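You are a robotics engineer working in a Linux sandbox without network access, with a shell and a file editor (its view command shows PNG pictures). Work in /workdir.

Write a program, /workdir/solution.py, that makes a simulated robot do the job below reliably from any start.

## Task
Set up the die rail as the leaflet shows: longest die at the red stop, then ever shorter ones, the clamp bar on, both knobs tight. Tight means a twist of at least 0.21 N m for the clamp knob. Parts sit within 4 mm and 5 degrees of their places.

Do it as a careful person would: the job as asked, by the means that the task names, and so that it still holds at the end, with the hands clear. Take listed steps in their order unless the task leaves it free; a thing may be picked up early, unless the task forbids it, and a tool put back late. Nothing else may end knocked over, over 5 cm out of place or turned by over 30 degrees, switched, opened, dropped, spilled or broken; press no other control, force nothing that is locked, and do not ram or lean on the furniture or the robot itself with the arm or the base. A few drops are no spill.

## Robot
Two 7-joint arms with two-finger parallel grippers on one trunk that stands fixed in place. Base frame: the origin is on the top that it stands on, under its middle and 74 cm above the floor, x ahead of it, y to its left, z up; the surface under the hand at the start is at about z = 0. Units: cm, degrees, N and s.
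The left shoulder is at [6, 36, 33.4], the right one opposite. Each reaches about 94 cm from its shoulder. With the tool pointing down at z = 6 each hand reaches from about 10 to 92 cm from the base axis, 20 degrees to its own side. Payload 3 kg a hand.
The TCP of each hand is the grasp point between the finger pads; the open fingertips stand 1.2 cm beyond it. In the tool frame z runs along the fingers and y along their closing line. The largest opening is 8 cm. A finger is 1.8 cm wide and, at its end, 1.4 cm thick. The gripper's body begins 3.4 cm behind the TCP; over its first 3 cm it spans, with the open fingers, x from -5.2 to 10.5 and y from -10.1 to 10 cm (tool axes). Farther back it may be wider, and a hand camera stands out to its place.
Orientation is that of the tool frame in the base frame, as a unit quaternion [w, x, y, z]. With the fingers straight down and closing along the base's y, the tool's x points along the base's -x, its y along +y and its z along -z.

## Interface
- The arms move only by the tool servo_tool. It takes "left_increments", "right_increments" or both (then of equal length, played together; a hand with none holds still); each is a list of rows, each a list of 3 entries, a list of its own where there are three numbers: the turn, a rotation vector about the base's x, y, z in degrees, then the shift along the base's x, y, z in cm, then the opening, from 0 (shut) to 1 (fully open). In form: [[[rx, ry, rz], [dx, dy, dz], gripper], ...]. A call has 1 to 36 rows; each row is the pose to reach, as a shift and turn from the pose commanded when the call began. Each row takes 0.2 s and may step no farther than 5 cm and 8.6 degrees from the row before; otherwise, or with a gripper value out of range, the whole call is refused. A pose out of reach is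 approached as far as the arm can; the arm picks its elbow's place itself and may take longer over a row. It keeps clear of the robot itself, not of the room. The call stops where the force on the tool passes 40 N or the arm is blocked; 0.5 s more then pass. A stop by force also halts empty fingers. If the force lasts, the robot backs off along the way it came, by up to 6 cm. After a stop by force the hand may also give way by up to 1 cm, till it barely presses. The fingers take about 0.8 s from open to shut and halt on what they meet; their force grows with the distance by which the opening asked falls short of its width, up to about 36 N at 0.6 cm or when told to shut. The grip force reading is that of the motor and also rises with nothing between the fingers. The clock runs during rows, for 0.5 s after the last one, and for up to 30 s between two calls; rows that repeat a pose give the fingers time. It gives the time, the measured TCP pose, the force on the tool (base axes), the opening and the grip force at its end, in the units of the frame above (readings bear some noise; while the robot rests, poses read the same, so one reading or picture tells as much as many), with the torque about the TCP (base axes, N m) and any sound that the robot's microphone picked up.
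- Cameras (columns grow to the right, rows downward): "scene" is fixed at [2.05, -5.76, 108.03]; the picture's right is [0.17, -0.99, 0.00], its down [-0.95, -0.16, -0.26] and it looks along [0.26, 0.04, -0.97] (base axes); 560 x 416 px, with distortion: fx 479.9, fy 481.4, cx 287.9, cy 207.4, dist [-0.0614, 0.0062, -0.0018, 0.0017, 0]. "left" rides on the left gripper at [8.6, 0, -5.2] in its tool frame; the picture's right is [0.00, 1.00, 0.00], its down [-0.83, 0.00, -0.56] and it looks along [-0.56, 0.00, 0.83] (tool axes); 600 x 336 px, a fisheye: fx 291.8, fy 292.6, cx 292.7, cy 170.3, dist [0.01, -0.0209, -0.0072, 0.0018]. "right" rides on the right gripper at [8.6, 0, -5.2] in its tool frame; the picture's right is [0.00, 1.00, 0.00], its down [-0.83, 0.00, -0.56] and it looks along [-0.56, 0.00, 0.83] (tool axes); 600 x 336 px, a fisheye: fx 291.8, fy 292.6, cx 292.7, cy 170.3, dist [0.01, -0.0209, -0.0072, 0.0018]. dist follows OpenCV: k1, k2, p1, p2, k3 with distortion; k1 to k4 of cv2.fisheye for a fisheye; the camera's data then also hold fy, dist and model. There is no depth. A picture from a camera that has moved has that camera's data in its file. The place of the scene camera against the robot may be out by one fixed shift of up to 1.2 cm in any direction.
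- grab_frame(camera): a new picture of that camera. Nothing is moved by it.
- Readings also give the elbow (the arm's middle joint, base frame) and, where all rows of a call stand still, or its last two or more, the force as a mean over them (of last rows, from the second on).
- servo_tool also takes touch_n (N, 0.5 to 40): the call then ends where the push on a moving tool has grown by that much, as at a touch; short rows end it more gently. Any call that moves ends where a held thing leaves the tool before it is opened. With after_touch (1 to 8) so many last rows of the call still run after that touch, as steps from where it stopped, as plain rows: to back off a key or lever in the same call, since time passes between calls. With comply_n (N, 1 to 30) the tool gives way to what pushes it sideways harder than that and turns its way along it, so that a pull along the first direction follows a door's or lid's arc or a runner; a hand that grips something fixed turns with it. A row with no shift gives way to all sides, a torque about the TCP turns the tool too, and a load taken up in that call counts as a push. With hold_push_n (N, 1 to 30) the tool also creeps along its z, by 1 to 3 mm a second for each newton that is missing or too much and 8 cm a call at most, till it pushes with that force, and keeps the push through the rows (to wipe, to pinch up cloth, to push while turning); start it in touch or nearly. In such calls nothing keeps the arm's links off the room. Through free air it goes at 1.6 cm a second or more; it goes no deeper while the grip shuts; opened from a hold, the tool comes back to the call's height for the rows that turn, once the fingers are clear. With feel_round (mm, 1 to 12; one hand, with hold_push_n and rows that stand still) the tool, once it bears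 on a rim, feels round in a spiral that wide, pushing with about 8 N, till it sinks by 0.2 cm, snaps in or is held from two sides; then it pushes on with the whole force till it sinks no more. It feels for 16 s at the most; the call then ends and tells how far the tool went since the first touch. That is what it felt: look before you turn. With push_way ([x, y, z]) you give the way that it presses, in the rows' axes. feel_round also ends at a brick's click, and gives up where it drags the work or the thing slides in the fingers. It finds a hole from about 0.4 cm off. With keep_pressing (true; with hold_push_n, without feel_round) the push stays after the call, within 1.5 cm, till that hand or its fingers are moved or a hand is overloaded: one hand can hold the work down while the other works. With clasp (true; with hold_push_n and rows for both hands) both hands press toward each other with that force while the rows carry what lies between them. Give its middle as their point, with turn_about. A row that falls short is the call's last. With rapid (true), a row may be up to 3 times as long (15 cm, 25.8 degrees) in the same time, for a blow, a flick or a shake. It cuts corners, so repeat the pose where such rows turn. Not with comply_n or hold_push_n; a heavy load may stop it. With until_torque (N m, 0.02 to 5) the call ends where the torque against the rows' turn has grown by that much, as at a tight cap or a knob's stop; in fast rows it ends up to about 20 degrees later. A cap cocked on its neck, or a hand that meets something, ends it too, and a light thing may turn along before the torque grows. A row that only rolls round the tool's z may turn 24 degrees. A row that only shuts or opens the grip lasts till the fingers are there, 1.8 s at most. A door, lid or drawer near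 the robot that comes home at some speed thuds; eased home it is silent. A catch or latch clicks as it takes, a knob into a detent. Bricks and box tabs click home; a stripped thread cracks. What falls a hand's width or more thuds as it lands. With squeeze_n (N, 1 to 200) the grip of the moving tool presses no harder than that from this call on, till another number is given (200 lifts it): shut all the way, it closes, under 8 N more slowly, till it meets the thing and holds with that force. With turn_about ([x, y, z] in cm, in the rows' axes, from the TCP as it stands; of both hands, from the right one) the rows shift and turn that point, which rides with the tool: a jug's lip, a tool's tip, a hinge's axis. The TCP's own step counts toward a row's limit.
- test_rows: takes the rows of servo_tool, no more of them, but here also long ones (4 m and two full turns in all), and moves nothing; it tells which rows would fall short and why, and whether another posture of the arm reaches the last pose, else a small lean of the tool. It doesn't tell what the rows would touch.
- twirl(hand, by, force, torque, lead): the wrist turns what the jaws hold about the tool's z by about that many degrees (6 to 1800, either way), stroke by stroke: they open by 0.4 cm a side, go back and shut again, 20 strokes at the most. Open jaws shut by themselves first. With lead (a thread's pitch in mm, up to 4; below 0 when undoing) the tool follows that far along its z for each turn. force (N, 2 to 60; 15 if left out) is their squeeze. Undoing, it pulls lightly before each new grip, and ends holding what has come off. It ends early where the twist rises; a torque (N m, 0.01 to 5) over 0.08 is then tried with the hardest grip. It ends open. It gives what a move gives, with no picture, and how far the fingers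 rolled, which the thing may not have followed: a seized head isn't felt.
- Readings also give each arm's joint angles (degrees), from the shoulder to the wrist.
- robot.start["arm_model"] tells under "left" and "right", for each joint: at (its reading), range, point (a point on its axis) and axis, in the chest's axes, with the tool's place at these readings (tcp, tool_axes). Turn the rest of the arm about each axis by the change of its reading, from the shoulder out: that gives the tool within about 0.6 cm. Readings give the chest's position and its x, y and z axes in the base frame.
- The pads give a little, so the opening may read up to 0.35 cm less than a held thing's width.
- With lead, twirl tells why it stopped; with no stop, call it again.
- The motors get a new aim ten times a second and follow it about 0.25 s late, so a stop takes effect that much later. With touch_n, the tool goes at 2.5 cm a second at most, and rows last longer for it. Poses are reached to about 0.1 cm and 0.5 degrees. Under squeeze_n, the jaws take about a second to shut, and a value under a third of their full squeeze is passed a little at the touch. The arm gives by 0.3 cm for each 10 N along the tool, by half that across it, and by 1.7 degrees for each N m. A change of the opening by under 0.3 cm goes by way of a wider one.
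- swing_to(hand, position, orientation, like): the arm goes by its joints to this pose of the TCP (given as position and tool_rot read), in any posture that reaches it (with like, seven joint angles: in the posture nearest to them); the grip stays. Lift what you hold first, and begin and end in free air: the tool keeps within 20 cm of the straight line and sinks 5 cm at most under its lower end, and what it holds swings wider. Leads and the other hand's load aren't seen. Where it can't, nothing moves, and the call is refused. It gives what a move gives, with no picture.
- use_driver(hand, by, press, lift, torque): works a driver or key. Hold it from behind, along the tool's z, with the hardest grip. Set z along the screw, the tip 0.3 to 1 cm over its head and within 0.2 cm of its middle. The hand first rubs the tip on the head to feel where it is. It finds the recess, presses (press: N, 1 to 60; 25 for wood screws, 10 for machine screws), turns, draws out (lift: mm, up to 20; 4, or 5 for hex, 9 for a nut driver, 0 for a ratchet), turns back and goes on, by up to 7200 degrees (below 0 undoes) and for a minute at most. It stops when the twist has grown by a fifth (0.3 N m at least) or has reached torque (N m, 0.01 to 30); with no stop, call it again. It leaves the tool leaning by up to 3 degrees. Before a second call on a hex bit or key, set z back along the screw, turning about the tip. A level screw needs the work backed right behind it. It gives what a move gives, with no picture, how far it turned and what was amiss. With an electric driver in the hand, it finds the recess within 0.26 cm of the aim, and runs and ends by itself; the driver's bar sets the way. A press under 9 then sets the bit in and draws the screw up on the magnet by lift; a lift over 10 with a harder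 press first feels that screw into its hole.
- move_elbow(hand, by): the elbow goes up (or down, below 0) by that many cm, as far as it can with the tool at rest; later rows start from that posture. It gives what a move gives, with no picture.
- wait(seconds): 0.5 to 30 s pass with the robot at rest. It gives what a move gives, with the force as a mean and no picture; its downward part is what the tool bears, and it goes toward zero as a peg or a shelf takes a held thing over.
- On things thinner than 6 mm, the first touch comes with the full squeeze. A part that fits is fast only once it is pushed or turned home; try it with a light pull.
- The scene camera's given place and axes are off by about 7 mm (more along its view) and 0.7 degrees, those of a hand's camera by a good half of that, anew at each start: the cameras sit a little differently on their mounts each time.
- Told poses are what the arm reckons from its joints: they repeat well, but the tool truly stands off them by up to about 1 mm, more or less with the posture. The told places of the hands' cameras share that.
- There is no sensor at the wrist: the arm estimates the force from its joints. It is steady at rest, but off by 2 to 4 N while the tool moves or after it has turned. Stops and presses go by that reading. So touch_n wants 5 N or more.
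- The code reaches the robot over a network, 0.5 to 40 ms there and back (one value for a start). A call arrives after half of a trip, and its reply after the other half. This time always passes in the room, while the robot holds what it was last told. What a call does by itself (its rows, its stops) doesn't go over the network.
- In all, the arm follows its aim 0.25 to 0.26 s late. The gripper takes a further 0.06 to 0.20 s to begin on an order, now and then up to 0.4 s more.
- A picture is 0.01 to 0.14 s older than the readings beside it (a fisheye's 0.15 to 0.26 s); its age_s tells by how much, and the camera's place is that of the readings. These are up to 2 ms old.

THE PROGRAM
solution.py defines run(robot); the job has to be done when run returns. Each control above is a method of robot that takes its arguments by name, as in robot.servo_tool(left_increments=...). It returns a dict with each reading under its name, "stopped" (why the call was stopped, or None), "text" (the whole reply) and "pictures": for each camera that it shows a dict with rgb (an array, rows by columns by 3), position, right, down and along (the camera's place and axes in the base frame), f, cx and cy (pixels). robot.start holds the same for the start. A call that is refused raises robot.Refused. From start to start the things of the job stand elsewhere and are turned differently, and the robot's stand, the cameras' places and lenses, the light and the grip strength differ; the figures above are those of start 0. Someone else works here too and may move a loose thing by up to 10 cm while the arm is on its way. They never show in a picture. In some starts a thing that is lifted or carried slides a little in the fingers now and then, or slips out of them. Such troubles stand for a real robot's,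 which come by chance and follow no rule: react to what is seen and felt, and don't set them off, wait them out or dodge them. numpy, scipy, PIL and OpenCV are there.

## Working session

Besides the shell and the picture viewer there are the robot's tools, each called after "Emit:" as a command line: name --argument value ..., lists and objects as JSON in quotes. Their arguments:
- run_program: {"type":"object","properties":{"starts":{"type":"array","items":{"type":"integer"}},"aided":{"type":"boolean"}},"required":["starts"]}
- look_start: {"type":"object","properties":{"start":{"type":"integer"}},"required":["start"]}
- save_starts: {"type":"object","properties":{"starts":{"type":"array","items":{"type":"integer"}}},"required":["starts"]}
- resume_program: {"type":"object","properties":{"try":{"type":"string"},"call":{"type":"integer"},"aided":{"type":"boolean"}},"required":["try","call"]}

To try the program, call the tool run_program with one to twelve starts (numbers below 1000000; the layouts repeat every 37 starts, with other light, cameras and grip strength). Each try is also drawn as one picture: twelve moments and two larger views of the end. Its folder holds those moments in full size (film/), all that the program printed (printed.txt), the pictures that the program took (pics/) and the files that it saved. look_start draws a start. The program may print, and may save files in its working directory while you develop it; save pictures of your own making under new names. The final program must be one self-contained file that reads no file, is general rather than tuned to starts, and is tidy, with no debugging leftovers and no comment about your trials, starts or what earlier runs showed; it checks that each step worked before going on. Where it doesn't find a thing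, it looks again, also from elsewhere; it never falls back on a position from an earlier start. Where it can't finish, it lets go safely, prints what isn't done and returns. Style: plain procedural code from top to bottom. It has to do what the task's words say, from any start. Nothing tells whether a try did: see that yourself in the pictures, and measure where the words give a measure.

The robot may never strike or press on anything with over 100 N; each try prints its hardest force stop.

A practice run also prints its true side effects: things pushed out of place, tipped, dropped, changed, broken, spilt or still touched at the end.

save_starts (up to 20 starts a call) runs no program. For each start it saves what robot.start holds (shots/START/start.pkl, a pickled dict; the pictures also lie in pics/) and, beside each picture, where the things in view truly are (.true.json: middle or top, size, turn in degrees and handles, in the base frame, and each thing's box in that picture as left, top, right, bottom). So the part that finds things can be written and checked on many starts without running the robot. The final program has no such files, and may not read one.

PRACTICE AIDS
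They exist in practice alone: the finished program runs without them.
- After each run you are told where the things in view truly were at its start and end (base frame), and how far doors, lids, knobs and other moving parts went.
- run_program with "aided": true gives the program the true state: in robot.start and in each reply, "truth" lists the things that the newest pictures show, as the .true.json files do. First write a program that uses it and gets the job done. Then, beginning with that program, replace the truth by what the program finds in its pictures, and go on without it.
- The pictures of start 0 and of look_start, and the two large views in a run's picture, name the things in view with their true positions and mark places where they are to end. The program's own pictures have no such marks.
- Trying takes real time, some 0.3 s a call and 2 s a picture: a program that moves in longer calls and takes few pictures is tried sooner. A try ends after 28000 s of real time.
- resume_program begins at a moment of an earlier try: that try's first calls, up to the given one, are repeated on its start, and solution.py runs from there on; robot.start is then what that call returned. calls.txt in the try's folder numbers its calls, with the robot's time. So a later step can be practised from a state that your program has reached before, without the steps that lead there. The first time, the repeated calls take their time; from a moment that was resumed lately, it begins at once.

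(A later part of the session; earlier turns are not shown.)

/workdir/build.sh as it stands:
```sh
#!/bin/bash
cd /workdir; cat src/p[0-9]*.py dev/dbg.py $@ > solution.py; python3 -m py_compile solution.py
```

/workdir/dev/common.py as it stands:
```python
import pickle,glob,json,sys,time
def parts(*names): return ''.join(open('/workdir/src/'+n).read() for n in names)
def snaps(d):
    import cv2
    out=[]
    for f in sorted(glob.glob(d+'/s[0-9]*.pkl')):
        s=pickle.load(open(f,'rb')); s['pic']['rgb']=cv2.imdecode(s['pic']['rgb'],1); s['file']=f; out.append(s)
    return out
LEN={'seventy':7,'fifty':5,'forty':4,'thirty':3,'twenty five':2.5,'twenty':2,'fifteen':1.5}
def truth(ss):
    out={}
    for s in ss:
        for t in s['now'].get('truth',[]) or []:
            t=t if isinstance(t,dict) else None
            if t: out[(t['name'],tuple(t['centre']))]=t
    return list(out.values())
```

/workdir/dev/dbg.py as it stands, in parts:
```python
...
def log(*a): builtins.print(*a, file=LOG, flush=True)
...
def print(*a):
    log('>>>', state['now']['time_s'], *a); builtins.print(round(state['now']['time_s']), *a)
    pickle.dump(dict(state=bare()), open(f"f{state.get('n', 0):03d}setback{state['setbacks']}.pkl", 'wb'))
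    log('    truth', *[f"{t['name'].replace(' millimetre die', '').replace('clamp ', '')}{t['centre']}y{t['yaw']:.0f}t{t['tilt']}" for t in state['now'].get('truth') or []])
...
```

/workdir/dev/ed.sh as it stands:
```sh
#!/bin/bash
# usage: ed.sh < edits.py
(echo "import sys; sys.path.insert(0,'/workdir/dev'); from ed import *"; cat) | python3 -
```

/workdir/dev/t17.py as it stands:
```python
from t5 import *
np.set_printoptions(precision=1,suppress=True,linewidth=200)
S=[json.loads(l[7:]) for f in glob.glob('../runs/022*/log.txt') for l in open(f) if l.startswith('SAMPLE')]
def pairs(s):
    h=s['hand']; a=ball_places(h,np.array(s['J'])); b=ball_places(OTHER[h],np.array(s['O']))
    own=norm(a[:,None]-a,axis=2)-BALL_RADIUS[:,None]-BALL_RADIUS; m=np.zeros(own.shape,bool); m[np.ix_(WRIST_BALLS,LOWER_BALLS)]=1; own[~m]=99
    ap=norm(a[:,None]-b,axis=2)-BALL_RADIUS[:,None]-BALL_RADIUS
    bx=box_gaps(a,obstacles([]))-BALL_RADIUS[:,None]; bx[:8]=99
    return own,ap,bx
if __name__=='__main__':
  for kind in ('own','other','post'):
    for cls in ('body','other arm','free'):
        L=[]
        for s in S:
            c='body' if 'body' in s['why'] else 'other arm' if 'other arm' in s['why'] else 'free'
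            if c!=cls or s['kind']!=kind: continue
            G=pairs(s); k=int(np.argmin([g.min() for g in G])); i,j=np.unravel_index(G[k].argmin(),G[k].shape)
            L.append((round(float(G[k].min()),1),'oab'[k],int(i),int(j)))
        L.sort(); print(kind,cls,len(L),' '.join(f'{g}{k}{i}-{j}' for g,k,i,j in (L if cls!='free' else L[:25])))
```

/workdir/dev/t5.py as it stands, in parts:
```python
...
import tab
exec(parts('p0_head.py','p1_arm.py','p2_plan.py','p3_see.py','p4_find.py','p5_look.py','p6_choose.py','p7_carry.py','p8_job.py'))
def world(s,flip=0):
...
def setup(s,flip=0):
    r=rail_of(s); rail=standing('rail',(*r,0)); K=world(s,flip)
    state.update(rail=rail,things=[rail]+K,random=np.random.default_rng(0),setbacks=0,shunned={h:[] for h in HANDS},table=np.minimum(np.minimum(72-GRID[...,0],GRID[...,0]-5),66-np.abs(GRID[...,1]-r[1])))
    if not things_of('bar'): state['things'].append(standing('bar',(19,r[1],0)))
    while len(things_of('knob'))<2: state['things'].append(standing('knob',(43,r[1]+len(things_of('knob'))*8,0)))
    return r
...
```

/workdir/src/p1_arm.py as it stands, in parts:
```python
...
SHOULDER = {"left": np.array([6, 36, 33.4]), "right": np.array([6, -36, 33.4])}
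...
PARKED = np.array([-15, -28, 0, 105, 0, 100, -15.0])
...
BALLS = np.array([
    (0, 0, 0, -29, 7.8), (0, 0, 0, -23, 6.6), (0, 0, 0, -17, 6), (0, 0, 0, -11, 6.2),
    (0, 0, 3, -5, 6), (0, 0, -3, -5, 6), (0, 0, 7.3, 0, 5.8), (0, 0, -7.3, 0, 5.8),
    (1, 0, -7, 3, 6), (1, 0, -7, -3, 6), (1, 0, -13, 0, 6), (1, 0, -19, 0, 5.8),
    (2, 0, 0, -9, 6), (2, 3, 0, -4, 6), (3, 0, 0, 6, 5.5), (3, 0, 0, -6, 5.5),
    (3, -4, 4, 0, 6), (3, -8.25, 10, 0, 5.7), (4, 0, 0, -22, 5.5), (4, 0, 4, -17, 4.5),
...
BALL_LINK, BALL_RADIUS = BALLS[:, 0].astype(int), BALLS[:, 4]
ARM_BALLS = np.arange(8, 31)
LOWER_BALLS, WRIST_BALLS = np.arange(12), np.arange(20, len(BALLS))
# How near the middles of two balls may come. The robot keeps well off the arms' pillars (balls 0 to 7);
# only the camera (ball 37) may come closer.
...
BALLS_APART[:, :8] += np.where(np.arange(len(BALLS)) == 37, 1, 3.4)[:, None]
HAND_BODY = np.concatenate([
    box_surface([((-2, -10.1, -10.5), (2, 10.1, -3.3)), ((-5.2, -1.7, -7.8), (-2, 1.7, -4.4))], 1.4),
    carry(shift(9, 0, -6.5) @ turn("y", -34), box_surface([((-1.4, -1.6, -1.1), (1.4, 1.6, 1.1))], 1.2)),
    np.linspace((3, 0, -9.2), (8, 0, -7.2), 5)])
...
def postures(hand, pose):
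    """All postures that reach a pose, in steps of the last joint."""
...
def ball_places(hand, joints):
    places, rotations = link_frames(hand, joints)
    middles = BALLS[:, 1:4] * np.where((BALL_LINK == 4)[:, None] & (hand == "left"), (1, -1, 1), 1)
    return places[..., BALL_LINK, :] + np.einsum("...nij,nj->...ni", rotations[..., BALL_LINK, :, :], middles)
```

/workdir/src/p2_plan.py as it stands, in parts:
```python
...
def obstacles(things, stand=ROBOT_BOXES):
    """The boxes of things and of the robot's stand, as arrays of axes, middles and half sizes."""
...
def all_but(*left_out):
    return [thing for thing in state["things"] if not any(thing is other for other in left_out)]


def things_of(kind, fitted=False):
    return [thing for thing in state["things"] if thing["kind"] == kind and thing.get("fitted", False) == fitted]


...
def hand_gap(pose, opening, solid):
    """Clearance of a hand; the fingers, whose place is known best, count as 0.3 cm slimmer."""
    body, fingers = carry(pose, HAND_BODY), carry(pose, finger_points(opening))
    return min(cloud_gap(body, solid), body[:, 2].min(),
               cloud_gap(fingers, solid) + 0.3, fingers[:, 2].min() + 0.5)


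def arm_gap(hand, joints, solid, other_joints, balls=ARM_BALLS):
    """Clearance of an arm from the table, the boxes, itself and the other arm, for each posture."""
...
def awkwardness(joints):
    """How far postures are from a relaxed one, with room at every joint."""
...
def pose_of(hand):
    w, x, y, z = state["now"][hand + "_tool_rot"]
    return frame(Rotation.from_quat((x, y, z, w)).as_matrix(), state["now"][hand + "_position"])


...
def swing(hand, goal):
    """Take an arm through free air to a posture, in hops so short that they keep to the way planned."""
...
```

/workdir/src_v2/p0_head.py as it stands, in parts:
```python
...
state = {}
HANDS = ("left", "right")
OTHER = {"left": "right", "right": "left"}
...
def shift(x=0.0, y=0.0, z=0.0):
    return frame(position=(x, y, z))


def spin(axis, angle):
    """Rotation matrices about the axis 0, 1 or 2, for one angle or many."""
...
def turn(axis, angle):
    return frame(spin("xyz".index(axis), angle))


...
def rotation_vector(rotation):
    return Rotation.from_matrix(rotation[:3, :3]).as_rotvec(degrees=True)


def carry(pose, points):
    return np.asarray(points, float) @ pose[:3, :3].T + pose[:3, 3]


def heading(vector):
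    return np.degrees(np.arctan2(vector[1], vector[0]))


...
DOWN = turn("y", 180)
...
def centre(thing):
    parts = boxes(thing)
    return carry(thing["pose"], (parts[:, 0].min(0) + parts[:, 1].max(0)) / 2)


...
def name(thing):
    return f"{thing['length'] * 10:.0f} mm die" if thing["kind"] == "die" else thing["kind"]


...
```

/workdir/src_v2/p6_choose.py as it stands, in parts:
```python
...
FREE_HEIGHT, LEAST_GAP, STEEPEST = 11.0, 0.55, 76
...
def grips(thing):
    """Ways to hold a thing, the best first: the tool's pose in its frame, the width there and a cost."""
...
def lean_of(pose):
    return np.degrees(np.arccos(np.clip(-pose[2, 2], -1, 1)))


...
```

```bash
cd /workdir/dev; export OMP_NUM_THREADS=1 OPENBLAS_NUM_THREADS=1; python3 t17.py; cat e6.py; grep -h SAMPLE ../runs/022*/log.txt | head -3; grep -A12 'PLAN 50' ../runs/018_start0/log.txt | cut -c1-200 | head -30
```

```text
own body 55 -4.9b14-1 -4.8b14-1 -4.3b15-1 -3.9b15-1 -3.8b15-1 -2.7b14-1 -1.6b15-1 -1.2b16-1 -1.2o37-5 -1.0b15-1 -0.8b14-1 -0.7b14-1 0.2b17-1 0.3b14-1 0.6o21-7 0.7o21-6 0.7o21-7 0.8o37-3 0.9o21-7 0.9o21-7 1.1o21-6 1.1o26-6 1.3o21-7 1.3o21-7 1.3o26-6 1.3o26-7 1.4o21-7 1.5o21-6 1.5o21-6 1.5o21-7 1.5o21-7 1.5o26-7 1.7o21-6 1.8o26-6 1.8o31-2 1.9o26-7 2.2o21-7 2.3o26-6 2.3o26-7 2.3o40-1 2.4o21-7 2.4o26-7 2.4o40-1 2.5o26-7 2.6o26-6 2.8o21-7 2.8o21-7 3.0o26-7 3.2o31-1 3.5o32-1 3.6o24-7 3.6o31-1 3.7o24-7 4.2o31-1 5.1b22-1
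own other arm 0 
own free 125 -3.9b14-1 -2.8b14-1 -2.1b16-1 -1.6b15-1 -1.6b16-1 -1.5b14-1 -1.3b16-1 -1.1b15-1 -0.7b17-1 -0.5b13-1 -0.4b17-1 -0.2b17-1 0.0b14-1 0.1o26-4 0.4b15-1 0.4b17-1 0.5b21-1 0.6b17-1 0.6o26-4 0.8b13-1 0.8o37-2 0.9o26-5 1.0b17-1 1.0o37-4 1.2b21-1
other body 91 0.6a21-6 1.1a26-7 1.2a22-6 1.4a22-7 1.5a22-6 1.5a22-7 1.5a26-7 1.6a22-6 1.6a22-6 1.6a26-7 1.7a22-6 1.8a22-7 1.9a22-6 1.9a22-6 1.9a22-7 1.9a22-7 2.0a22-6 2.0a22-6 2.0a22-7 2.0a22-7 2.1a22-7 2.1a26-6 2.2a22-5 2.2a22-7 2.2a26-7 2.3a22-7 2.3a26-6 2.3a26-6 2.5a31-2 2.6a22-6 2.6b14-1 2.7a26-7 2.7a26-7 2.8a22-6 2.8a26-7 2.8a38-2 2.9a22-7 2.9a32-2 3.0a29-4 3.0a39-1 3.1a22-6 3.1a22-7 3.1a26-7 3.1a34-2 3.1a39-0 3.2a39-0 3.2a40-1 3.3a32-1 3.3a32-2 3.3a40-1 3.4a22-7 3.4a22-7 3.4a26-7 3.4a39-1 3.5a22-6 3.5a26-6 3.5a31-1 3.5a31-1 3.5a31-2 3.5a32-1 3.6a22-6 3.6a31-1 3.7a31-1 3.7a31-2 3.7a32-1 3.7a32-1 3.7a32-2 3.8a21-7 3.8a26-7 3.8a31-1 3.8a32-1 3.8a32-2 3.8a39-2 3.9a31-1 3.9a32-1 3.9a32-1 3.9a32-2 4.0a22-7 4.0a32-1 4.0a32-2 4.1a26-6 4.1a31-1 4.1a32-1 4.1a34-2 4.1a37-1 4.2a32-1 4.2a32-2 4.3a31-1 4.3a31-2 4.3a32-1 4.4a32-2
other other arm 42 -0.1a29-4 -0.1a37-3 0.0a37-3 0.1a33-3 0.2a29-4 0.3a37-2 0.3a37-2 0.5a26-7 0.5a34-3 0.5a37-3 0.6a22-6 0.6a26-6 0.6a26-7 0.6a37-2 0.7a21-7 0.7a22-6 0.7a31-2 0.7a37-2 0.9a22-7 0.9a26-7 1.0a21-7 1.0a22-6 1.0a30-5 1.0a31-2 1.1a26-6 1.2a22-7 1.2a27-6 1.2a27-7 1.3a26-7 1.3a26-7 1.4a22-6 1.4a22-6 1.6a22-7 1.7a26-6 1.7a26-7 1.9a27-6 2.0a22-6 2.1a32-2 2.2a22-7 2.5a22-7 2.7a22-7 2.9a22-7
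other free 57 0.6a34-3 0.7a37-3 0.8a22-6 0.8a26-7 1.1a22-6 1.2a22-6 1.2a22-7 1.2a34-3 1.3a22-6 1.4a22-6 1.4a22-7 1.4a22-7 1.5a22-6 1.5a22-7 1.6b17-1 1.8a22-6 1.8a22-6 1.9a22-6 2.0a22-7 2.0a37-4 2.1a22-7 2.2a22-6 2.2a26-7 2.2a26-7 2.2a27-6
post body 2 -3.0b31-0 -2.7b21-1
post other arm 0 
post free 60 -3.5b37-0 -3.0b32-0 -2.9b26-1 -2.4b38-0 -2.3b38-0 -2.3b39-0 -2.0b22-1 -2.0b31-0 -1.9b32-0 -1.8b26-1 -1.7b22-1 -1.7b39-0 -1.6b26-1 -1.6b31-0 -1.6b40-0 -1.5b40-0 -1.4b31-0 -1.2b31-0 -1.0b22-1 -0.7b21-1 -0.7b31-0 -0.7b39-0 -0.6b31-0 -0.5b32-0 -0.3b22-1

def hop(hand, joints):
    pose = tool_pose(hand, joints); x, y, z, w = Rotation.from_matrix(pose[:3, :3]).as_quat().tolist()
    try: r = state['robot'].swing_to(hand=hand, position=pose[:3, 3].tolist(), orientation=[w, x, y, z], like=list(map(float, joints)))
    except state['robot'].Refused as e: return False
    state['now'] = {**state['now'], **r}; return True
def go(hand, goal):
    for b in find_way(hand, joints_of(hand), goal):
        a = joints_of(hand); n = int(np.abs(b - a).max() / 60) + 1
        for j in np.linspace(a, b, n + 1)[1:]:
            if not hop(hand, j): log('REFUSED', hand, joints_of(hand).tolist(), j.round(1).tolist(), joints_of(OTHER[hand]).tolist()); return False
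    return True
def selfgap(h, J):
    pl = ball_places(h, J); own = (norm(pl[:, WRIST_BALLS, None] - pl[:, None, LOWER_BALLS], axis=3) - BALL_RADIUS[WRIST_BALLS, None] - BALL_RADIUS[LOWER_BALLS]).min((1, 2))
    o = ball_places(OTHER[h], PARKED); ap = (norm(pl[:, :, None] - o, axis=3) - BALL_RADIUS[:, None] - BALL_RADIUS).min((1, 2))
    bx = (box_gaps(pl[:, 8:], obstacles([])).min(2) - BALL_RADIUS[8:]).min(1)
    return np.minimum(np.minimum(own, ap), bx)
def _run(robot):
    seed = int(abs(robot.start['left_position'][0] * 100)); rng = np.random.default_rng(seed)
    state.update(robot=robot, now=robot.start, grip=dict.fromkeys(HANDS, 4.2), held=dict.fromkeys(HANDS), things=[{'kind': 'leaflet', 'pose': shift(50) @ turn('y', 30)}], random=rng, verbose=False)
    for h in HANDS: go(h, PARKED)
    set_grip(dict.fromkeys(HANDS, 4.2)); t0 = time.time()
    for hand in HANDS:
        j7s = rng.permutation(np.arange(-200, 115, 15))[:4]
        for j7 in j7s:
            J = np.array([0, -10, 0, 100, 0, 40, j7], float)
            if not go(hand, J): continue
            for j6 in (20, 10, 3, -4, -11, -18, -25, -30):
                J[5] = j6
                if not hop(hand, J) or abs(joints_of(hand) - J).max() > 5: log('FOLD', hand, j7, j6, joints_of(hand).tolist()); break
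            else: log('FOLD', hand, j7, 'free')
            J[5] = 40; hop(hand, J)
        go(hand, PARKED)
        n = 0
        while n < 36:
            kind = rng.choice(['own', 'other', 'post'], p=[.4, .5, .1]); base = {'own': SHOULDER[hand], 'other': SHOULDER[OTHER[hand]], 'post': np.zeros(3)}[kind] * (1, 1, 0)
            out = spin(2, rng.uniform(-70, 70))[:, 0]; r = rng.uniform(8, 20)
            P = pad_pose(base + out * r + (0, 0, rng.uniform(4, 14)), rng.uniform(0, 360), rng.uniform(-45, 45)); S = shift(*(out * 11)) @ P
            if carry(P, HAND_BODY)[:, 2].min() < 7: continue
            A = postures(hand, S)
            if not len(A): continue
            A = A[(selfgap(hand, A) > 6) & (A[:, 5] > 5)]
            if not len(A): continue
            a = A[(awkwardness(A) + rng.uniform(0, 2, len(A))).argmin()]
            try:
                if not go(hand, a): go(hand, PARKED); continue
                stopped = glide({hand: P}, 1.5); n += 1
                why = [l for l in state['now']['text'].split('\n') if 'reach' in l]
                log('SAMPLE', json.dumps(dict(hand=hand, kind=kind, J=joints_of(hand).tolist(), O=joints_of(OTHER[hand]).tolist(), why=why[0][why[0].find('('):][:90] if why else '', stopped=stopped)))
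                glide({hand: shift(z=8) @ S}, 3.5)
            except Setback as e: log('setback', e)
        go(hand, PARKED)
SAMPLE {"hand": "left", "kind": "own", "J": [89.3, -17.4, -52.8, 173.7, -32.6, 64.1, 3.6], "O": [-14.1, -28.0, -0.6, 105.0, -0.4, 100.0, -14.7], "why": "", "stopped": null}
SAMPLE {"hand": "left", "kind": "post", "J": [6.1, -1.1, 59.4, 166.3, 46.1, 45.2, 16.6], "O": [-14.1, -28.0, -0.6, 105.0, -0.4, 100.0, -14.7], "why": "", "stopped": null}
SAMPLE {"hand": "left", "kind": "other", "J": [52.8, 61.1, 31.7, 66.1, 4.4, 74.6, -119.0], "O": [-14.1, -28.0, -0.6, 105.0, -0.3, 100.1, -14.7], "why": "(row 7: the arm would meet the robot's body; short by 1.5 cm and 0.0 degrees)", "stopped": null}
PLAN 50 mm die left w 5.0 open 7.6 at [-0.  -0.6  4.2] lean 30 30 costs 1.7 0.3 [42.  0.]
   . swing_to 161.6  r [42.52, -45.92, 61.69] F[0.3, -1.4, 1.7] M[0.41, 0.14, -0.22] w2.58 J[-14, -28, -1, 105, 0, 100, -15] 
   . servo_tool 162.6  l [42.54, 45.84, 61.59] F[-2.1, -0.3, 0.8] M[0.05, -0.32, -0.18] w7.59 J[-15, -28, 0, 105, 0, 100, -15] 
   . swing_to 166.0  l [19.32, -34.68, 15.18] F[1.7, -2.4, 0.8] M[-0.3, -0.18, 0.28] w7.59 J[54, 62, 36, 58, -6, 84, -121] 
locate s23 50 mm die moved [-0.23  0.02  0.  ] [0.  0.  0.4] merit 0.83 at [ 18.49 -34.43   2.6 ] 70.6 | err [-0.11  0.07  0.  ] -110.0 0
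LENGTH 5.0 4.99
   . servo_tool 168.3  l [19.03, -34.66, 10.64] F[2.7, -1.0, 3.1] M[-0.5, -0.13, 0.24] w7.59 J[54, 65, 35, 59, -7, 79, -121] 
   . servo_tool 171.6 {'touch_n': 9} l [19.15, -34.58, 4.17] F[-1.0, -0.4, -1.6] M[0.13, -0.03, 0.05] w7.59 J[55, 72, 34, 55, -8, 76, -123] 
   . servo_tool 172.9  l [19.16, -34.59, 4.18] F[-0.5, -0.4, -1.3] M[0.13, -0.03, 0.06] w4.98 J[55, 72, 34, 55, -8, 76, -123] 
   . servo_tool 174.2  l [19.17, -34.64, 5.6] F[0.7, -1.3, -6.3] M[0.25, 0.26, -0.1] w4.98 J[55, 70, 34, 56, -8, 77, -123] 
   . servo_tool 175.7  l [19.21, -34.63, 15.27] F[0.9, -1.9, -5.6] M[0.32, 0.01, -0.11] w4.98 J[53, 62, 37, 58, -6, 83, -120] 
   . swing_to 178.1  l [42.34, -0.55, 15.11] F[-1.5, -1.3, -6.7] M[0.43, -0.14, -0.02] w4.98 J[38, 26, 10, 109, -10, 76, -186] 
hold s24 50 mm die moved [-0.03  0.04 -0.03] [ 0.1  0.4 -0. ] merit [0.71 0.72] at [4.195e+01 4.000e-02 1.358e+01] 30.1 | err [-0.15  0.14  0.08] -150.0 0
--
PLAN 50 mm die right w 1.6 open 4.2 at [ 0.1 -0.   4.2] lean 10 10 costs 0.1 0.1 goal
   . swing_to 192.8  l [42.36, -0.52, 18.46] F[-0.4, -0.2, -0.7] M[0.19, -0.23, -0.19] w6.6 J[36, 23, 12, 108, -10, 80, -187] 
   . swing_to 197.6  l [42.58, 45.83, 61.65] F[-0.4, 0.9, -1.4] M[0.18, -0.2, -0.47] w6.6 J[-13, -28, -1, 105, -1, 100, -14] 
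   . servo_tool 198.7  r [42.61, -45.79, 61.68] F[0.5, -1.1, 2.0] M[0.28, 0.19, 0.01] w4.2 J[-14, -28, -1, 105, 0, 100, -15] 
   . swing_to 202.9  r [42.08, -0.01, 15.2] F[1.0, -0.3, 0.1] M[-0.16, 0.09, 0.21] w4.2 J[33, 14, 11, 128, 0, 48, -166] 
locate s25 50 mm die moved [ 0.09 -0.24  0.  ] [ 0.   0.  -0.1] merit 0.75 at [42.09 -0.24  2.6 ] 29.9 | err [-0.01 -0.04  0.  ] -150.0 0
LENGTH 5.0 4.97
   . servo_tool 205.2  r [42.11, -0.22, 10.65] F[0.9, 0.1, -0.2] M[-0.1, 0.11, 0.07] w4.2 J[33, 19, 11, 129, -2, 42, -165] 
   . servo_tool 208.5 {'touch_n': 9} r [42.12, -0.22, 4.23] F[-0.2, -0.6, 1.1] M[0.07, 0.0, 0.13] w4.2 J[34, 28, 10, 127, -5, 35, -163] 
   . servo_tool 209.8  r [42.12, -0.22, 4.24] F[0.0, -1.0, 1.4] M[0.07, 0.05, 0.13] w1.59 J[34, 28, 10, 127, -5, 35, -163] 
   . servo_tool 211.1  r [42.08, -0.14, 5.73] F[0.4, -0.5, -2.8] M[0.12, 0.07, 0.02] w1.59 J[33, 26, 11, 128, -4, 36, -163] 
   . servo_tool 212.6  r [42.16, -0.18, 15.25] F[0.4, -0.3, -3.0] M[-0.04, 0.1, 0.05] w1.59 J[33, 14, 12, 128, -1, 48, -165] 
   . swing_to 216.1  r [33.93, 3.04, 15.15] F[0.8, -0.1, -2.5] M[-0.02, 0.18, 0.07] w1.59 J[45, 5, 10, 146, 14, 21, -49] 
```

```bash
cd /workdir/dev; ./ed.sh <<'E'
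cut('p1_arm.py','# How near the middles','HAND_BODY =','''# How near the middles of two balls may come; the robot keeps further off the arms' pillars (balls 0 to 7).
BALLS_APART = BALL_RADIUS[:, None] + BALL_RADIUS + 0.5
BALLS_APART[np.arange(len(BALLS)) != CAMERA_BALL, :8] += (1.8, 1.8, 1.8, 1.8, 0.9, 0.9, 0.9, 0.9)
''')
sub('p1_arm.py','''LOWER_BALLS, WRIST_BALLS = np.arange(12), np.arange(20, len(BALLS))''','''LOWER_BALLS, WRIST_BALLS, CAMERA_BALL = np.arange(12), np.arange(20, len(BALLS)), 37''')
E
export OMP_NUM_THREADS=1 OPENBLAS_NUM_THREADS=1
(python3 t5.py "[0,10,36,32,5,24]" 0 > /tmp/a.txt &  python3 t5.py "[15,23,33,7,29,26]" 0 > /tmp/b.txt; wait); cat /tmp/a.txt /tmp/b.txt | cut -c1-170
```

```text
0 (34, -1) 33s
     FAIL no way to take hold of the 50 mm die [ 19. -34.   3.]
     25 mm die@[26.0, -22.0]: l w1.6 at[-0.3, 0.0, 4.6] lean20 c3.8 -> [48.0, -24.0] lean70 c2.9
     20 mm die@[21.0, 45.0]: l w1.6 at[-0.7, 0.0, 4.1] lean50 c2.7 -> [45.0, 54.0] lean40 c0.0
     slide [15. -2.  0.] ('left', array([ 3. , -0.4,  0. ]))
10 (34, 1) 9s
     30 mm die@[16.0, -45.0]: r w3.0 at[0.0, 0.8, 4.0] lean60 c1.5 -> [48.0, -54.0] lean60 c0.0
36 (34, -6) 26s
     FAIL no way to take hold of the 50 mm die [ 17. -40.   3.]
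     15 mm die@[52.0, -34.0]: r w1.5 at[-0.0, -0.1, 4.2] lean10 c0.0 -> [51.0, -42.0] lean10 c0.0
32 (34, 1) 14s
     40 mm die@[20.0, 24.0]: l w4.0 at[0.0, 0.8, 4.0] lean32 c5.7 -> [54.0, 39.0] lean70 c2.3
     30 mm die@[40.0, -52.0]: r w3.0 at[0.0, 0.8, 3.9] lean12 c3.2 -> [52.0, -53.0] lean12 c0.9
     30 mm die@[54.0, -54.0]: r w3.0 at[0.0, 0.8, 4.6] lean32 c2.3 -> [54.0, -54.0] lean70 c0.0
     20 mm die@[19.0, 30.0]: l w5.2 at[-0.8, -0.2, 2.6] lean45 c7.8 -> [55.0, 36.0] lean45 c1.7
     20 mm die@[54.0, 39.0]: l w1.6 at[-0.7, 0.0, 4.1] lean50 c3.0 -> [54.0, 39.0] lean40 c0.0
5 (34, -21) 15s
     15 mm die@[19.0, -53.0]: r w1.6 at[-0.1, 0.0, 4.2] lean30 c1.9 -> [33.0, 9.0] lean30 c0.1
     slide [ 24. -18.   0.] ('left', array([-3. , -0.4,  0. ]))
24 (34, -4) 6s
     30 mm die@[22.0, -46.0]: r w1.6 at[-0.7, 0.0, 4.2] lean30 c7.4 -> goal lean30 c20.0
15 (34, -4) 15s
     25 mm die@[25.0, -26.0]: l w1.6 at[-0.1, 0.0, 4.2] lean10 c0.3 -> [51.0, -30.0] lean10 c0.1
     50 mm die@[24.0, -33.0]: l w5.0 at[0.0, 0.8, 4.6] lean32 c5.6 -> [21.0, 21.0] lean70 c3.6
     20 mm die@[29.0, 47.0]: l w1.6 at[-0.7, 0.0, 4.1] lean50 c2.5 -> [48.0, 51.0] lean40 c0.0
     slide [15. -7.  0.] ('left', array([ 2.9, -0.8,  0. ]))
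23 (34, 0) 34s
     40 mm die@[51.0, 30.0]: l w4.0 at[0.0, 0.8, 4.6] lean32 c2.5 -> [54.0, 39.0] lean70 c0.0
     FAIL no way to take hold of the 20 mm die [19. 38.  3.]
     slide [26.  1.  0.] ('right', array([-5.1,  4.9,  0. ]))
33 (34, 0) 14s
     70 mm die@[25.0, 38.0]: l w1.6 at[-2.4, -0.0, 4.2] lean10 c34.1 -> goal lean10 c1.6
     50 mm die@[17.0, -23.0]: l w5.0 at[0.0, 0.8, 4.6] lean32 c5.4 -> [21.0, -9.0] lean70 c10.8
     25 mm die@[26.0, -24.0]: l w2.5 at[0.0, 0.8, 3.8] lean2 c0.7 -> [44.0, 11.0] lean2 c0.4
     25 mm die@[45.0, 9.0]: l w2.5 at[0.0, 0.8, 4.6] lean32 c2.5 -> [48.0, 21.0] lean70 c0.1
     slide [13.  2.  0.] ('right', array([ 4.9, -1. ,  0. ]))
7 (34, 2) 8s
29 (34, -19) 8s
     50 mm die@[22.0, -50.0]: r w1.6 at[0.1, 0.0, 4.2] lean20 c9.2 -> goal lean20 c0.2
     15 mm die@[22.0, -62.0]: r w1.6 at[0.1, -0.0, 4.2] lean20 c0.1 -> [27.0, 12.0] lean20 c0.1
     knob@[44.0, -39.0]: r w3.1 at[-0.0, 0.0, 2.0] lean0 c2.0 -> goal lean0 c34.0
26 (34, -21) 10s
     50 mm die@[17.0, -47.0]: r w1.6 at[-1.6, 0.0, 4.2] lean30 c11.1 -> goal lean30 c26.2
     20 mm die@[25.0, 24.0]: l w1.6 at[-0.5, -0.0, 4.2] lean10 c33.7 -> goal lean10 c1.7
     15 mm die@[43.0, -63.0]: r w1.6 at[0.1, 0.0, 4.2] lean10 c0.1 -> [33.0, 9.0] lean10 c0.1
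```

```bash
cd /workdir/dev; cat > t19.py <<'E'
from t17 import *
J=np.array([55, 72, 34, 55, -8, 76, -123.]); G=pairs(dict(hand='left',J=J,O=PARKED))
for g,n in zip(G,'oab'):
    idx=np.dstack(np.unravel_index(np.argsort(g.ravel())[:4],g.shape))[0]; print(n,[(tuple(map(int,i)),round(g[tuple(i)],1)) for i in idx])
print(awkwardness(J))
for s,L in ((0,5),(36,5),(23,2)):
    setup(s); d=[t for t in things_of('die') if t['length']==L][0]; solid=obstacles(all_but(d))
    print(s,centre(d),heading(d['pose'][:,0]),[(name(t),centre(t).round()) for t in all_but(d) if norm(centre(t)-centre(d))<20])
    res=[]
    for g in grips(d):
        P=d['pose']@g['pose']
        if lean_of(P)>STEEPEST or abs(P[2,1])>0.3: continue
        hg=max(min(hand_gap(P,min(8,g['width']+m),solid),hand_gap(P,g['width'],solid)) for m in (2.6,1.3))
        if hg<LEAST_GAP: continue
        for h in HANDS:
            A=postures(h,P)
            if len(A):
                ga=arm_gap(h,A,solid,PARKED); k=np.argmax(np.minimum(ga,3)-awkwardness(A)/20)
                G=pairs(dict(hand=h,J=A[k],O=PARKED)); kk=int(np.argmin([x.min() for x in G])); ij=np.unravel_index(G[kk].argmin(),G[kk].shape)
                res.append((round(ga[k],1),h,g['width'],round(lean_of(P)),round(hg,1),A[k].round(),'oab'[kk],tuple(map(int,ij)),G[kk].min().round(1)))
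    for r in sorted(res,key=lambda r:-r[0])[:8]: print('   ',*r)
E
export OMP_NUM_THREADS=1 OPENBLAS_NUM_THREADS=1; python3 t19.py
```

```text
o [((20, 11), np.float64(34.1)), ((20, 10), np.float64(38.7)), ((21, 11), np.float64(39.4)), ((20, 9), np.float64(42.7))]
a [((39, 0), np.float64(2.9)), ((21, 6), np.float64(3.5)), ((22, 4), np.float64(3.7)), ((22, 6), np.float64(4.1))]
b [((39, 3), np.float64(9.9)), ((14, 1), np.float64(10.5)), ((31, 3), np.float64(11.8)), ((40, 3), np.float64(12.0))]
0.2626543209876543
0 [ 18.6 -34.5   2.6] -110.0 [('30 mm die', array([ 27., -43.,   3.])), ('25 mm die', array([ 26., -22.,   1.])), ('holder', array([ 35., -34.,   1.]))]
    0.5 right 5.0 60 2.0 [ -3.  18.  -3. 161.  14.  61.  -1.] o (40, 0) 2.8
    0.5 right 5.0 70 0.6 [-14.  26.   5. 155.   9.  69.   2.] o (40, 0) 2.8
    0.4 right 5.0 60 1.4 [ -4.  19.  -2. 161.  14.  60.  -1.] o (40, 0) 2.7
    0.3 right 5.0 50 2.6 [ 84.  54. -66. 162.  62.  85. -37.] o (40, 0) 2.6
    0.3 right 5.0 50 2.7 [ 90.  62. -68. 162.  65.  93. -40.] o (40, 0) 2.6
    0.2 right 5.0 40 0.9 [  78.   22.  -66.  172.   49.   53. -202.] o (39, 0) 2.5
    0.2 right 5.0 40 2.9 [ 96.  54. -71. 168.  71.  81. -37.] o (40, 0) 2.5
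    0.2 right 5.0 40 1.2 [  83.   23.  -71.  172.   49.   55. -202.] o (39, 0) 2.5
36 [ 17.  -39.7   2.6] 87.0 [('holder', array([ 35., -38.,   1.]))]
    0.2 right 5.0 70 0.6 [ -6.  27.  -2. 155.  -5.  68.  -1.] o (39, 0) 2.5
    0.2 right 5.0 70 1.2 [ -6.  25.  -2. 156.  -5.  69.  -1.] o (39, 0) 2.5
    0.1 right 5.0 60 1.7 [ -6.  19.  -3. 162.  -6.  59.  -1.] o (39, 0) 2.4
    0.1 right 5.0 60 2.3 [ -7.  18.  -3. 162.  -6.  60.  -1.] o (39, 0) 2.4
    -0.0 right 5.0 50 2.9 [ 96.  78. -64. 162.  67.  96. -58.] b (13, 1) 1.4
    0.0 right 5.0 50 3.5 [ 97.  77. -65. 162.  66.  96. -58.] b (13, 1) 1.2
    -0.1 right 5.0 40 3.7 [100.  67. -69. 170.  70.  84. -55.] b (15, 1) 0.1
    -0.2 right 5.0 40 3.1 [ 99.  66. -67. 169.  71.  82. -55.] b (15, 1) 0.6
23 [19.  37.9  2.6] 154.0 []
    0.5 left 1.6 70 0.6 [ 15.  27.  -3. 154. -14.  69.  -1.] o (40, 0) 2.8
    0.5 right 1.6 70 0.6 [40. 78. 43. 69. 34. 56. 59.] a (40, 0) 2.8
    0.5 left 1.6 70 1.2 [ 14.  25.  -2. 155. -14.  69.  -1.] o (40, 0) 2.8
    0.5 right 1.6 70 1.2 [40. 77. 43. 70. 34. 56. 59.] a (40, 0) 2.8
    0.4 left 1.6 60 1.7 [  3.  20.   5. 161. -19.  60.   2.] o (40, 0) 2.7
    0.4 right 1.6 60 1.7 [41. 73. 41. 73. 27. 50. 65.] a (40, 0) 2.7
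    0.4 left 1.6 60 2.3 [  2.  18.   7. 161. -19.  61.   2.] o (40, 0) 2.7
    0.4 right 1.6 60 2.3 [41. 72. 41. 74. 28. 50. 65.] a (40, 0) 2.7
```

```bash
cd /workdir/dev; cat > e7.py <<'E'

def _run(robot):
    rng = np.random.default_rng(int(abs(robot.start['left_position'][0] * 100)))
    state.update(robot=robot, now=robot.start, grip=dict.fromkeys(HANDS, 8), held=dict.fromkeys(HANDS), random=rng, verbose=False, shunned={h: [] for h in HANDS},
                 things=[{'kind': 'leaflet', 'pose': shift(46, y) @ turn('y', 30)} for y in (-40, 0, 40)])
    for h in HANDS: swing(h, PARKED)
    t0 = time.time(); n = 0
    while time.time() - t0 < 400:
        hand = rng.choice(HANDS); kind = rng.choice(['own', 'other']); base = {'own': SHOULDER[hand], 'other': SHOULDER[OTHER[hand]]}[kind] * (1, 1, 0)
        out = spin(2, rng.uniform(-70, 70))[:, 0]; lean = rng.uniform(0, 65); yaw = rng.uniform(0, 360)
        R = shift() @ turn('z', heading(out) + rng.uniform(-70, 70)) @ turn('y', lean) @ turn('z', yaw) @ DOWN
        if abs(R[2, 1]) > 0.3: continue
        z = rng.uniform(1.5, 6); w = rng.uniform(2, 8)
        Ps = [shift(*(base + out * r + (0, 0, z))) @ R for r in np.arange(24, 6, -0.1)]
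        gap = lambda P: (norm(carry(P, BALLS[28:, 1:4])[:, None] - ball_places('left' if base[1] > 0 else 'right', PARKED)[:4], axis=2) - BALL_RADIUS[28:, None] - BALL_RADIUS[:4]).min()
        k = next(i for i, P in enumerate(Ps) if gap(P) < 5)
        Ps = Ps[k:k + 66:2]
        A = postures(hand, Ps[-1])
        if carry(Ps[0], HAND_BODY)[:, 2].min() < 0.5 or not len(A): continue
        G = ball_places(hand, A)[:, 20:28]; O = ball_places('left' if base[1] > 0 else 'right', PARKED)[:12]
        if (norm(G[:, :, None] - O, axis=3) - BALL_RADIUS[20:28, None] - BALL_RADIUS[:12]).min((1, 2)).max() < 3: continue
        here = pose_of(hand)
        rows = [[rotation_vector(P @ inv(here)).tolist(), (P - here)[:3, 3].tolist(), w / 8] for P in [shift(*(out * 14 + (0, 0, 12))) @ Ps[0]] + Ps]
        try: r = robot.test_rows(**{hand + '_increments': rows})
        except robot.Refused as e: log('refused', e); continue
        n += 1
        log('SAMPLE', json.dumps(dict(hand=str(hand), kind=str(kind), w=w, P=Ps[0].round(4).tolist(), out=out.tolist(), text=r['text'][:700])))
E
cd ..; ./build.sh dev/e7.py
```

```text
(no output)
```

Emit:
run_program --starts '[21]' --aided true

```text
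start 21: the program ran to its end; ended at 13 s after 295 calls; force stops 0; side effects: none; picture: runs/023_start21/film.png
truly, at the start (base frame, cm): seventy millimetre die middle [26.6, 40.0, 2.6], turned -67.0 degrees; fifty millimetre die middle [34.9, -27.9, 2.6], turned -151.0 degrees; forty millimetre die middle [23.5, 28.5, 2.6], turned 31.0 degrees; thirty millimetre die middle [28.2, -36.4, 2.6], turned 50.0 degrees; twenty five millimetre die middle [27.8, -21.9, 2.6], turned -61.0 degrees; twenty millimetre die middle [27.4, 49.0, 2.6], turned 59.0 degrees; fifteen millimetre die middle [45.0, -39.4, 3.6], turned -90.0 degrees; clamp bar middle [18.6, 2.3, 0.5], turned -88.0 degrees; clamp knob middle [42.4, 13.6, 1.2], turned -60.0 degrees; clamp knob middle [47.8, -3.8, 1.2], turned -131.0 degrees; die leaflet middle [63.9, -2.1, 13.3], turned -94.0 degrees; die holder middle [35.0, 33.5, 1.1], turned -90.0 degrees; die holder middle [45.0, -35.6, 1.1], turned -90.0 degrees
truly, at the end (base frame, cm): seventy millimetre die middle [26.6, 40.0, 2.6], turned -67.0 degrees; fifty millimetre die middle [34.9, -27.9, 2.6], turned -151.0 degrees; forty millimetre die middle [23.5, 28.5, 2.6], turned 31.0 degrees; thirty millimetre die middle [28.2, -36.4, 2.6], turned 50.0 degrees; twenty five millimetre die middle [27.8, -21.9, 2.6], turned -61.0 degrees; twenty millimetre die middle [27.4, 49.0, 2.6], turned 59.0 degrees; fifteen millimetre die middle [45.0, -39.4, 3.6], turned -90.0 degrees; clamp bar middle [18.6, 2.3, 0.5], turned -88.0 degrees; clamp knob middle [42.4, 13.6, 1.2], turned -60.0 degrees; clamp knob middle [47.8, -3.8, 1.2], turned -131.0 degrees
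```

```bash
cd /workdir; grep -c SAMPLE runs/023_start21/log.txt; grep -v SAMPLE runs/023_start21/log.txt | sort | uniq -c | head; python3 - <<'E'
import json
S=[json.loads(l[7:]) for l in open('runs/023_start21/log.txt') if l.startswith('SAMPLE')]
for s in S[:14]: print(s['kind'],repr(s['text'][:420]))
E
```

```text
293
      1 real 404 cpu 6 robot 3.6
other "right hand would fall short: row 17, 18, 19, 20, 21, 22, 23, 24, 25, 26, 27, 28, 29, 30, 31, 32, 33, 34 (row 17: the arm would meet the robot's body; short by 0.4 cm and 0.0 degrees; no clear posture reaches the last pose from here)"
own "left hand would fall short: row 2, 3, 4, 5, 6, 7, 8, 9, 10, 11, 12, 13, 14, 15, 16, 17, 18, 19, 20, 21, 22, 23, 24, 25, 26, 27, 28, 29, 30, 31, 32, 33, 34 (row 2: the arm would meet the robot's body; short by 6.9 cm and 0.0 degrees; no clear posture reaches the last pose from here)"
other "right hand would fall short: row 14, 15, 16, 17, 18, 19, 20, 21, 22, 23, 24, 25, 26, 27, 28, 29, 30, 31, 32, 33, 34 (row 14: the arm would meet the robot's body; short by 0.3 cm and 0.0 degrees; no clear posture reaches the last pose from here)"
own "right hand would fall short: row 15, 16, 17, 18, 19, 20, 21, 22, 23, 24, 25, 26, 27, 28, 29, 30, 31, 32, 33, 34 (row 15: the arm would meet the robot's body; short by 0.5 cm and 0.0 degrees; no clear posture reaches the last pose from here)"
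other "right hand would fall short: row 1, 2, 3, 4, 5, 6, 7, 8, 9, 10, 11, 12, 13, 14, 15, 16, 17, 18, 19, 20, 21, 22, 23, 24, 25, 26, 27, 28, 29, 30, 31, 32, 33, 34 (row 1: the arm would meet the robot's body; short by 11.6 cm and 17.0 degrees; no clear posture reaches the last pose from here)"
other "left hand would fall short: row 12, 13, 14, 15, 16, 17, 18, 19, 20, 21, 22, 23, 24, 25, 26, 27, 28, 29, 30, 31, 32, 33, 34 (row 12: the arm would meet the robot's body; short by 0.4 cm and 0.0 degrees; no clear posture reaches the last pose from here; it does with the tool turned by [-12.0, 27.0, 6.0] degrees about the base axes)"
own "right hand would fall short: row 10, 11, 12, 13, 14, 15, 16, 17, 18, 19, 20, 21, 22, 23, 24, 25, 26, 27, 28, 29, 30, 31, 32, 33, 34 (row 10: the arm would meet the robot's body; short by 0.3 cm and 0.0 degrees; no clear posture reaches the last pose from here)"
own "right hand would fall short: row 14, 15, 16, 17, 18, 19, 20, 21, 22, 23, 24, 25, 26, 27, 28, 29, 30, 31, 32, 33, 34 (row 14: the arm would meet the robot's body; short by 0.4 cm and 0.0 degrees; no clear posture reaches the last pose from here)"
own "right hand would fall short: row 18, 19, 20, 21, 22, 23, 24, 25, 26, 27, 28, 29, 30, 31, 32, 33, 34 (row 18: the arm would meet the robot's body; short by 0.4 cm and 0.0 degrees; no clear posture reaches the last pose from here; it does with the tool turned by [19.0, 23.0, 3.0] degrees about the base axes)"
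own 'left hand would fall short: row 11, 12, 13, 14, 15, 16, 17, 18, 19, 20, 21, 22, 23, 24, 25, 26, 27, 28, 29, 30, 31, 32, 33, 34 (row 11: joint 4 at its end (1 is at the shoulder); short by 0.3 cm and 0.0 degrees; no clear posture reaches the last pose from here; it does with the tool turned by [-1.0, 30.0, 3.0] degrees about the base axes)'
own "right hand would fall short: row 10, 11, 12, 13, 14, 15, 16, 17, 18, 19, 20, 21, 22, 23, 24, 25, 26, 27, 28, 29, 30, 31, 32, 33, 34 (row 10: the arm would meet the robot's body; short by 0.5 cm and 0.0 degrees; no clear posture reaches the last pose from here)"
other "left hand would fall short: row 12, 13, 14, 15, 16, 17, 18, 19, 20, 21, 22, 23, 24, 25, 26, 27, 28, 29, 30, 31, 32, 33, 34 (row 12: the arm would meet the robot's body; short by 0.4 cm and 0.0 degrees; no clear posture reaches the last pose from here)"
own 'right hand would fall short: row 7, 8, 9, 10, 11, 12, 13, 14, 15, 16, 17, 18, 19, 20, 21, 22, 23, 24, 25, 26, 27, 28, 29, 30, 31, 32, 33, 34 (row 7: joint 4 at its end (1 is at the shoulder); short by 0.4 cm and 0.0 degrees; no clear posture reaches the last pose from here)'
other 'left hand would fall short: row 1, 17, 18, 19, 20, 21, 22, 23, 24, 25, 26, 27, 28, 29, 30, 31, 32, 33, 34 (row 1: the arm is stretched; short by 0.4 cm and 0.0 degrees; no clear posture reaches the last pose from here)'
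```

```bash
cd /workdir/dev; cat > t20.py <<'E'
from t5 import *
import re
np.set_printoptions(precision=1,suppress=True,linewidth=200)
S=[json.loads(l[7:]) for l in open('../runs/023_start21/log.txt') if l.startswith('SAMPLE')]
B=[]
for s in S:
    m=re.search(r"\(row (\d+): the arm would meet the robot's body; short by ([\d.]+) cm",s['text'])
    if not m or int(m[1])<3 or float(m[2])>0.7: continue
    P=shift(*(-np.array(s['out'])*(0.2*(int(m[1])-2)-float(m[2]))))@np.array(s['P'])
    side='left' if P[1,3]>0 else 'right'
    g=norm(carry(P,BALLS[28:,1:4])[:,None]-ball_places(side,PARKED)[:4],axis=2)-BALL_RADIUS[28:,None]-BALL_RADIUS[:4]
    i,j=np.unravel_index(g.argmin(),g.shape); B.append((P,side,s['w'],g.min(),i+28,j,s['kind']))
if __name__=='__main__':
  print(len(B))
  for key in sorted({(b[4],b[5]) for b in B}): print(key,np.sort([b[3] for b in B if (b[4],b[5])==key]))
  from scipy.optimize import least_squares
  def pill(b,pts):
    q=carry(b[0],pts); return norm(q[:,:2]-SHOULDER[b[1]][:2],axis=1), q
  for b in sorted(B,key=lambda b:(b[4],b[5]))[::4]:
    r,q=pill(b,BALLS[[b[4]],1:4]); d=q[0]-SHOULDER[b[1]]
    print(b[4],b[5],b[6],round(b[2],1),round(b[3],1),r,q[0,2].round(1),round(heading(d)),round(lean_of(b[0])))
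E
python3 t20.py
```

```text
148
(np.int64(31), np.int64(0)) [2.1 2.3 2.3 2.4 2.6 2.6 2.6 2.7 2.8 2.8 2.9 2.9 3.  3.  3.1 3.1 3.3 3.3 3.4 3.5 3.6 3.6 3.7]
(np.int64(31), np.int64(1)) [2.5 3.1 3.5 3.5 3.6 3.7 3.8 3.9 3.9]
(np.int64(32), np.int64(0)) [2.3 2.3 2.4 2.6 2.7 2.7 2.8 2.8 2.9 3.1 3.1 3.1 3.3 3.3 3.3 3.3 3.4 3.5 3.6]
(np.int64(32), np.int64(1)) [2.9 3.  3.5 3.5 3.8 4. ]
(np.int64(37), np.int64(0)) [1.6 2.2 2.4 3.1 3.3 3.4]
(np.int64(37), np.int64(1)) [2.1 2.2 2.4 2.5 2.9 2.9 3.  3.  3.1 3.2 3.2 3.3 3.3 3.3 3.3 3.4 3.4 3.5 3.6 3.6 3.6 3.6 3.6 3.7 3.8 3.9 3.9 3.9 4. ]
(np.int64(37), np.int64(2)) [3.3 3.4 3.7 3.8 3.8 3.8 3.9 4.  4.  4.1 4.5]
(np.int64(38), np.int64(0)) [2.9 3. ]
(np.int64(38), np.int64(1)) [3.5]
(np.int64(39), np.int64(0)) [1.2 1.4 1.6 1.6 1.6 1.7 1.8 2.  2.  2.1 2.3 2.4 2.5 2.5 2.6 2.7 2.7 2.9 3.  3.2 3.2 3.5 4. ]
(np.int64(40), np.int64(0)) [1.5 1.6 1.8 1.9 2.1 2.3 2.3 2.4 2.4 2.5 2.5 2.5 2.5 2.6 2.7 2.9 3.3 3.3 3.3]
31 0 other 6.5 2.7 [13.2] 7.2 -10 10
31 0 other 6.7 3.7 [13.4] 9.9 -31 37
31 0 own 3.7 3.1 [13.2] 8.9 -6 10
31 0 own 4.6 3.3 [13.3] 9.2 14 5
31 0 other 5.4 3.1 [13.3] 8.4 -80 33
31 0 own 3.6 3.0 [13.4] 7.3 -49 32
31 1 other 6.1 3.6 [13.2] 11.7 -65 16
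31 1 own 4.0 2.5 [12.1] 10.7 53 24
32 0 own 5.9 3.1 [13.2] 8.7 24 9
32 0 own 2.2 2.7 [12.6] 9.2 32 31
32 0 other 5.3 3.3 [13.2] 9.4 23 19
32 0 own 3.6 2.3 [12.4] 8.6 -36 3
32 0 other 5.7 2.8 [13.2] 7.5 -11 38
32 1 other 2.1 4.0 [13.5] 11.9 -55 40
32 1 other 7.2 3.8 [13.3] 11.6 71 21
37 0 own 6.9 3.4 [12.4] 9.7 20 7
37 1 own 3.1 3.7 [12.3] 13.2 59 37
37 1 own 5.3 3.6 [12.2] 13.1 49 19
37 1 own 6.4 3.6 [12.] 14.0 17 45
37 1 other 2.3 3.4 [12.3] 10.4 26 15
37 1 own 2.6 3.6 [12.4] 11.6 -27 17
37 1 own 3.0 2.1 [10.8] 12.5 73 33
37 1 own 7.6 3.0 [11.7] 12.6 -2 43
37 2 own 6.6 3.8 [12.1] 15.1 -56 22
37 2 other 5.5 3.9 [12.1] 15.8 42 38
37 2 other 8.0 4.1 [12.3] 15.3 33 29
38 0 other 7.4 2.9 [12.2] 9.4 -31 34
39 0 own 3.8 2.0 [12.1] 7.0 59 58
39 0 other 2.4 3.0 [13.4] 5.0 -18 41
39 0 own 3.5 1.6 [12.] 4.6 -23 60
39 0 own 7.9 2.0 [12.4] 5.8 30 49
39 0 own 6.5 1.2 [11.5] 3.5 -23 40
39 0 other 7.9 2.5 [12.9] 4.1 46 35
40 0 own 2.9 2.4 [12.8] 5.2 24 31
40 0 own 3.6 1.9 [12.2] 5.9 -42 45
40 0 other 4.1 2.5 [12.8] 3.4 28 56
40 0 other 5.4 2.9 [13.2] 5.0 -43 31
```

```bash
cd /workdir/dev; cat > t21.py <<'E'
from t20 import *
from scipy.optimize import least_squares
np.set_printoptions(precision=2,suppress=True,linewidth=200)
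def model(v,b,parts=False):
    P,side,w=b[:3]
    pts=np.array([(v[0],v[1],v[2]),(v[0],-v[1],v[2]),(v[4],0,v[5]),(0,v[7]+v[13]*w/2,v[8]),(0,-v[7]-v[13]*w/2,v[8]),(v[14],0,v[15])]); rad=np.array([v[3],v[3],v[6],v[9],v[9],v[16]])
    q=carry(P,pts); d=q[:,:2]-SHOULDER[side][:2]-(v[10],0)
    g=norm(d,axis=1)-rad-v[11]*(q[:,2]-8)-v[12]*np.clip(q[:,2]-8,0,None)
    return g if parts else g.min()
best=None
for k in range(6):
    v0=np.array([0,7.6,-5.6,13.2,9,-6.5,12.3,1,0,13,0,0,0,0.3,-3,-6,12.])+np.random.normal(0,.4,17)*(k>0)*[1,1,1,1,1,1,1,1,1,1,1,0,0,.3,1,1,1]
    r=least_squares(lambda v:[model(v,b) for b in B],v0,loss='soft_l1',f_scale=0.1)
    if best is None or r.cost<best.cost: best=r
print(best.x,best.cost); e=np.array([model(best.x,b) for b in B]); print(np.sort(e)); print(np.bincount([model(best.x,b,1).argmin() for b in B]))
E
python3 t21.py
```

```text
[-0.02  7.29 -4.93 13.15  9.39 -7.54 11.92  5.1  -0.83 12.67  0.1   0.15 -0.13 -0.24  0.4  -8.   16.93] 3.463747983650845
[-1.35 -1.03 -1.01 -1.01 -0.97 -0.93 -0.87 -0.85 -0.84 -0.84 -0.83 -0.81 -0.8  -0.77 -0.74 -0.73 -0.73 -0.72 -0.68 -0.57 -0.56 -0.54 -0.52 -0.49 -0.44 -0.41 -0.4  -0.4  -0.38 -0.36 -0.35 -0.34 -0.34
 -0.33 -0.32 -0.32 -0.32 -0.29 -0.27 -0.27 -0.26 -0.22 -0.2  -0.2  -0.17 -0.16 -0.14 -0.13 -0.12 -0.11 -0.11 -0.11 -0.1  -0.1  -0.09 -0.07 -0.06 -0.06 -0.05 -0.05 -0.05 -0.04 -0.04 -0.04 -0.04 -0.03
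 -0.02 -0.02 -0.02 -0.01 -0.01 -0.01 -0.01 -0.01 -0.01 -0.    0.02  0.02  0.02  0.03  0.03  0.03  0.05  0.05  0.05  0.05  0.06  0.06  0.06  0.08  0.08  0.09  0.09  0.1   0.11  0.11  0.11  0.12  0.12
  0.13  0.13  0.13  0.15  0.15  0.16  0.16  0.16  0.17  0.17  0.17  0.19  0.19  0.19  0.21  0.21  0.23  0.24  0.24  0.25  0.25  0.26  0.27  0.27  0.29  0.3   0.3   0.32  0.34  0.35  0.35  0.36  0.37
  0.37  0.37  0.38  0.42  0.42  0.42  0.43  0.44  0.44  0.44  0.47  0.52  0.68  0.68  0.71  0.78]
[31 27 52 17 16  5]
```

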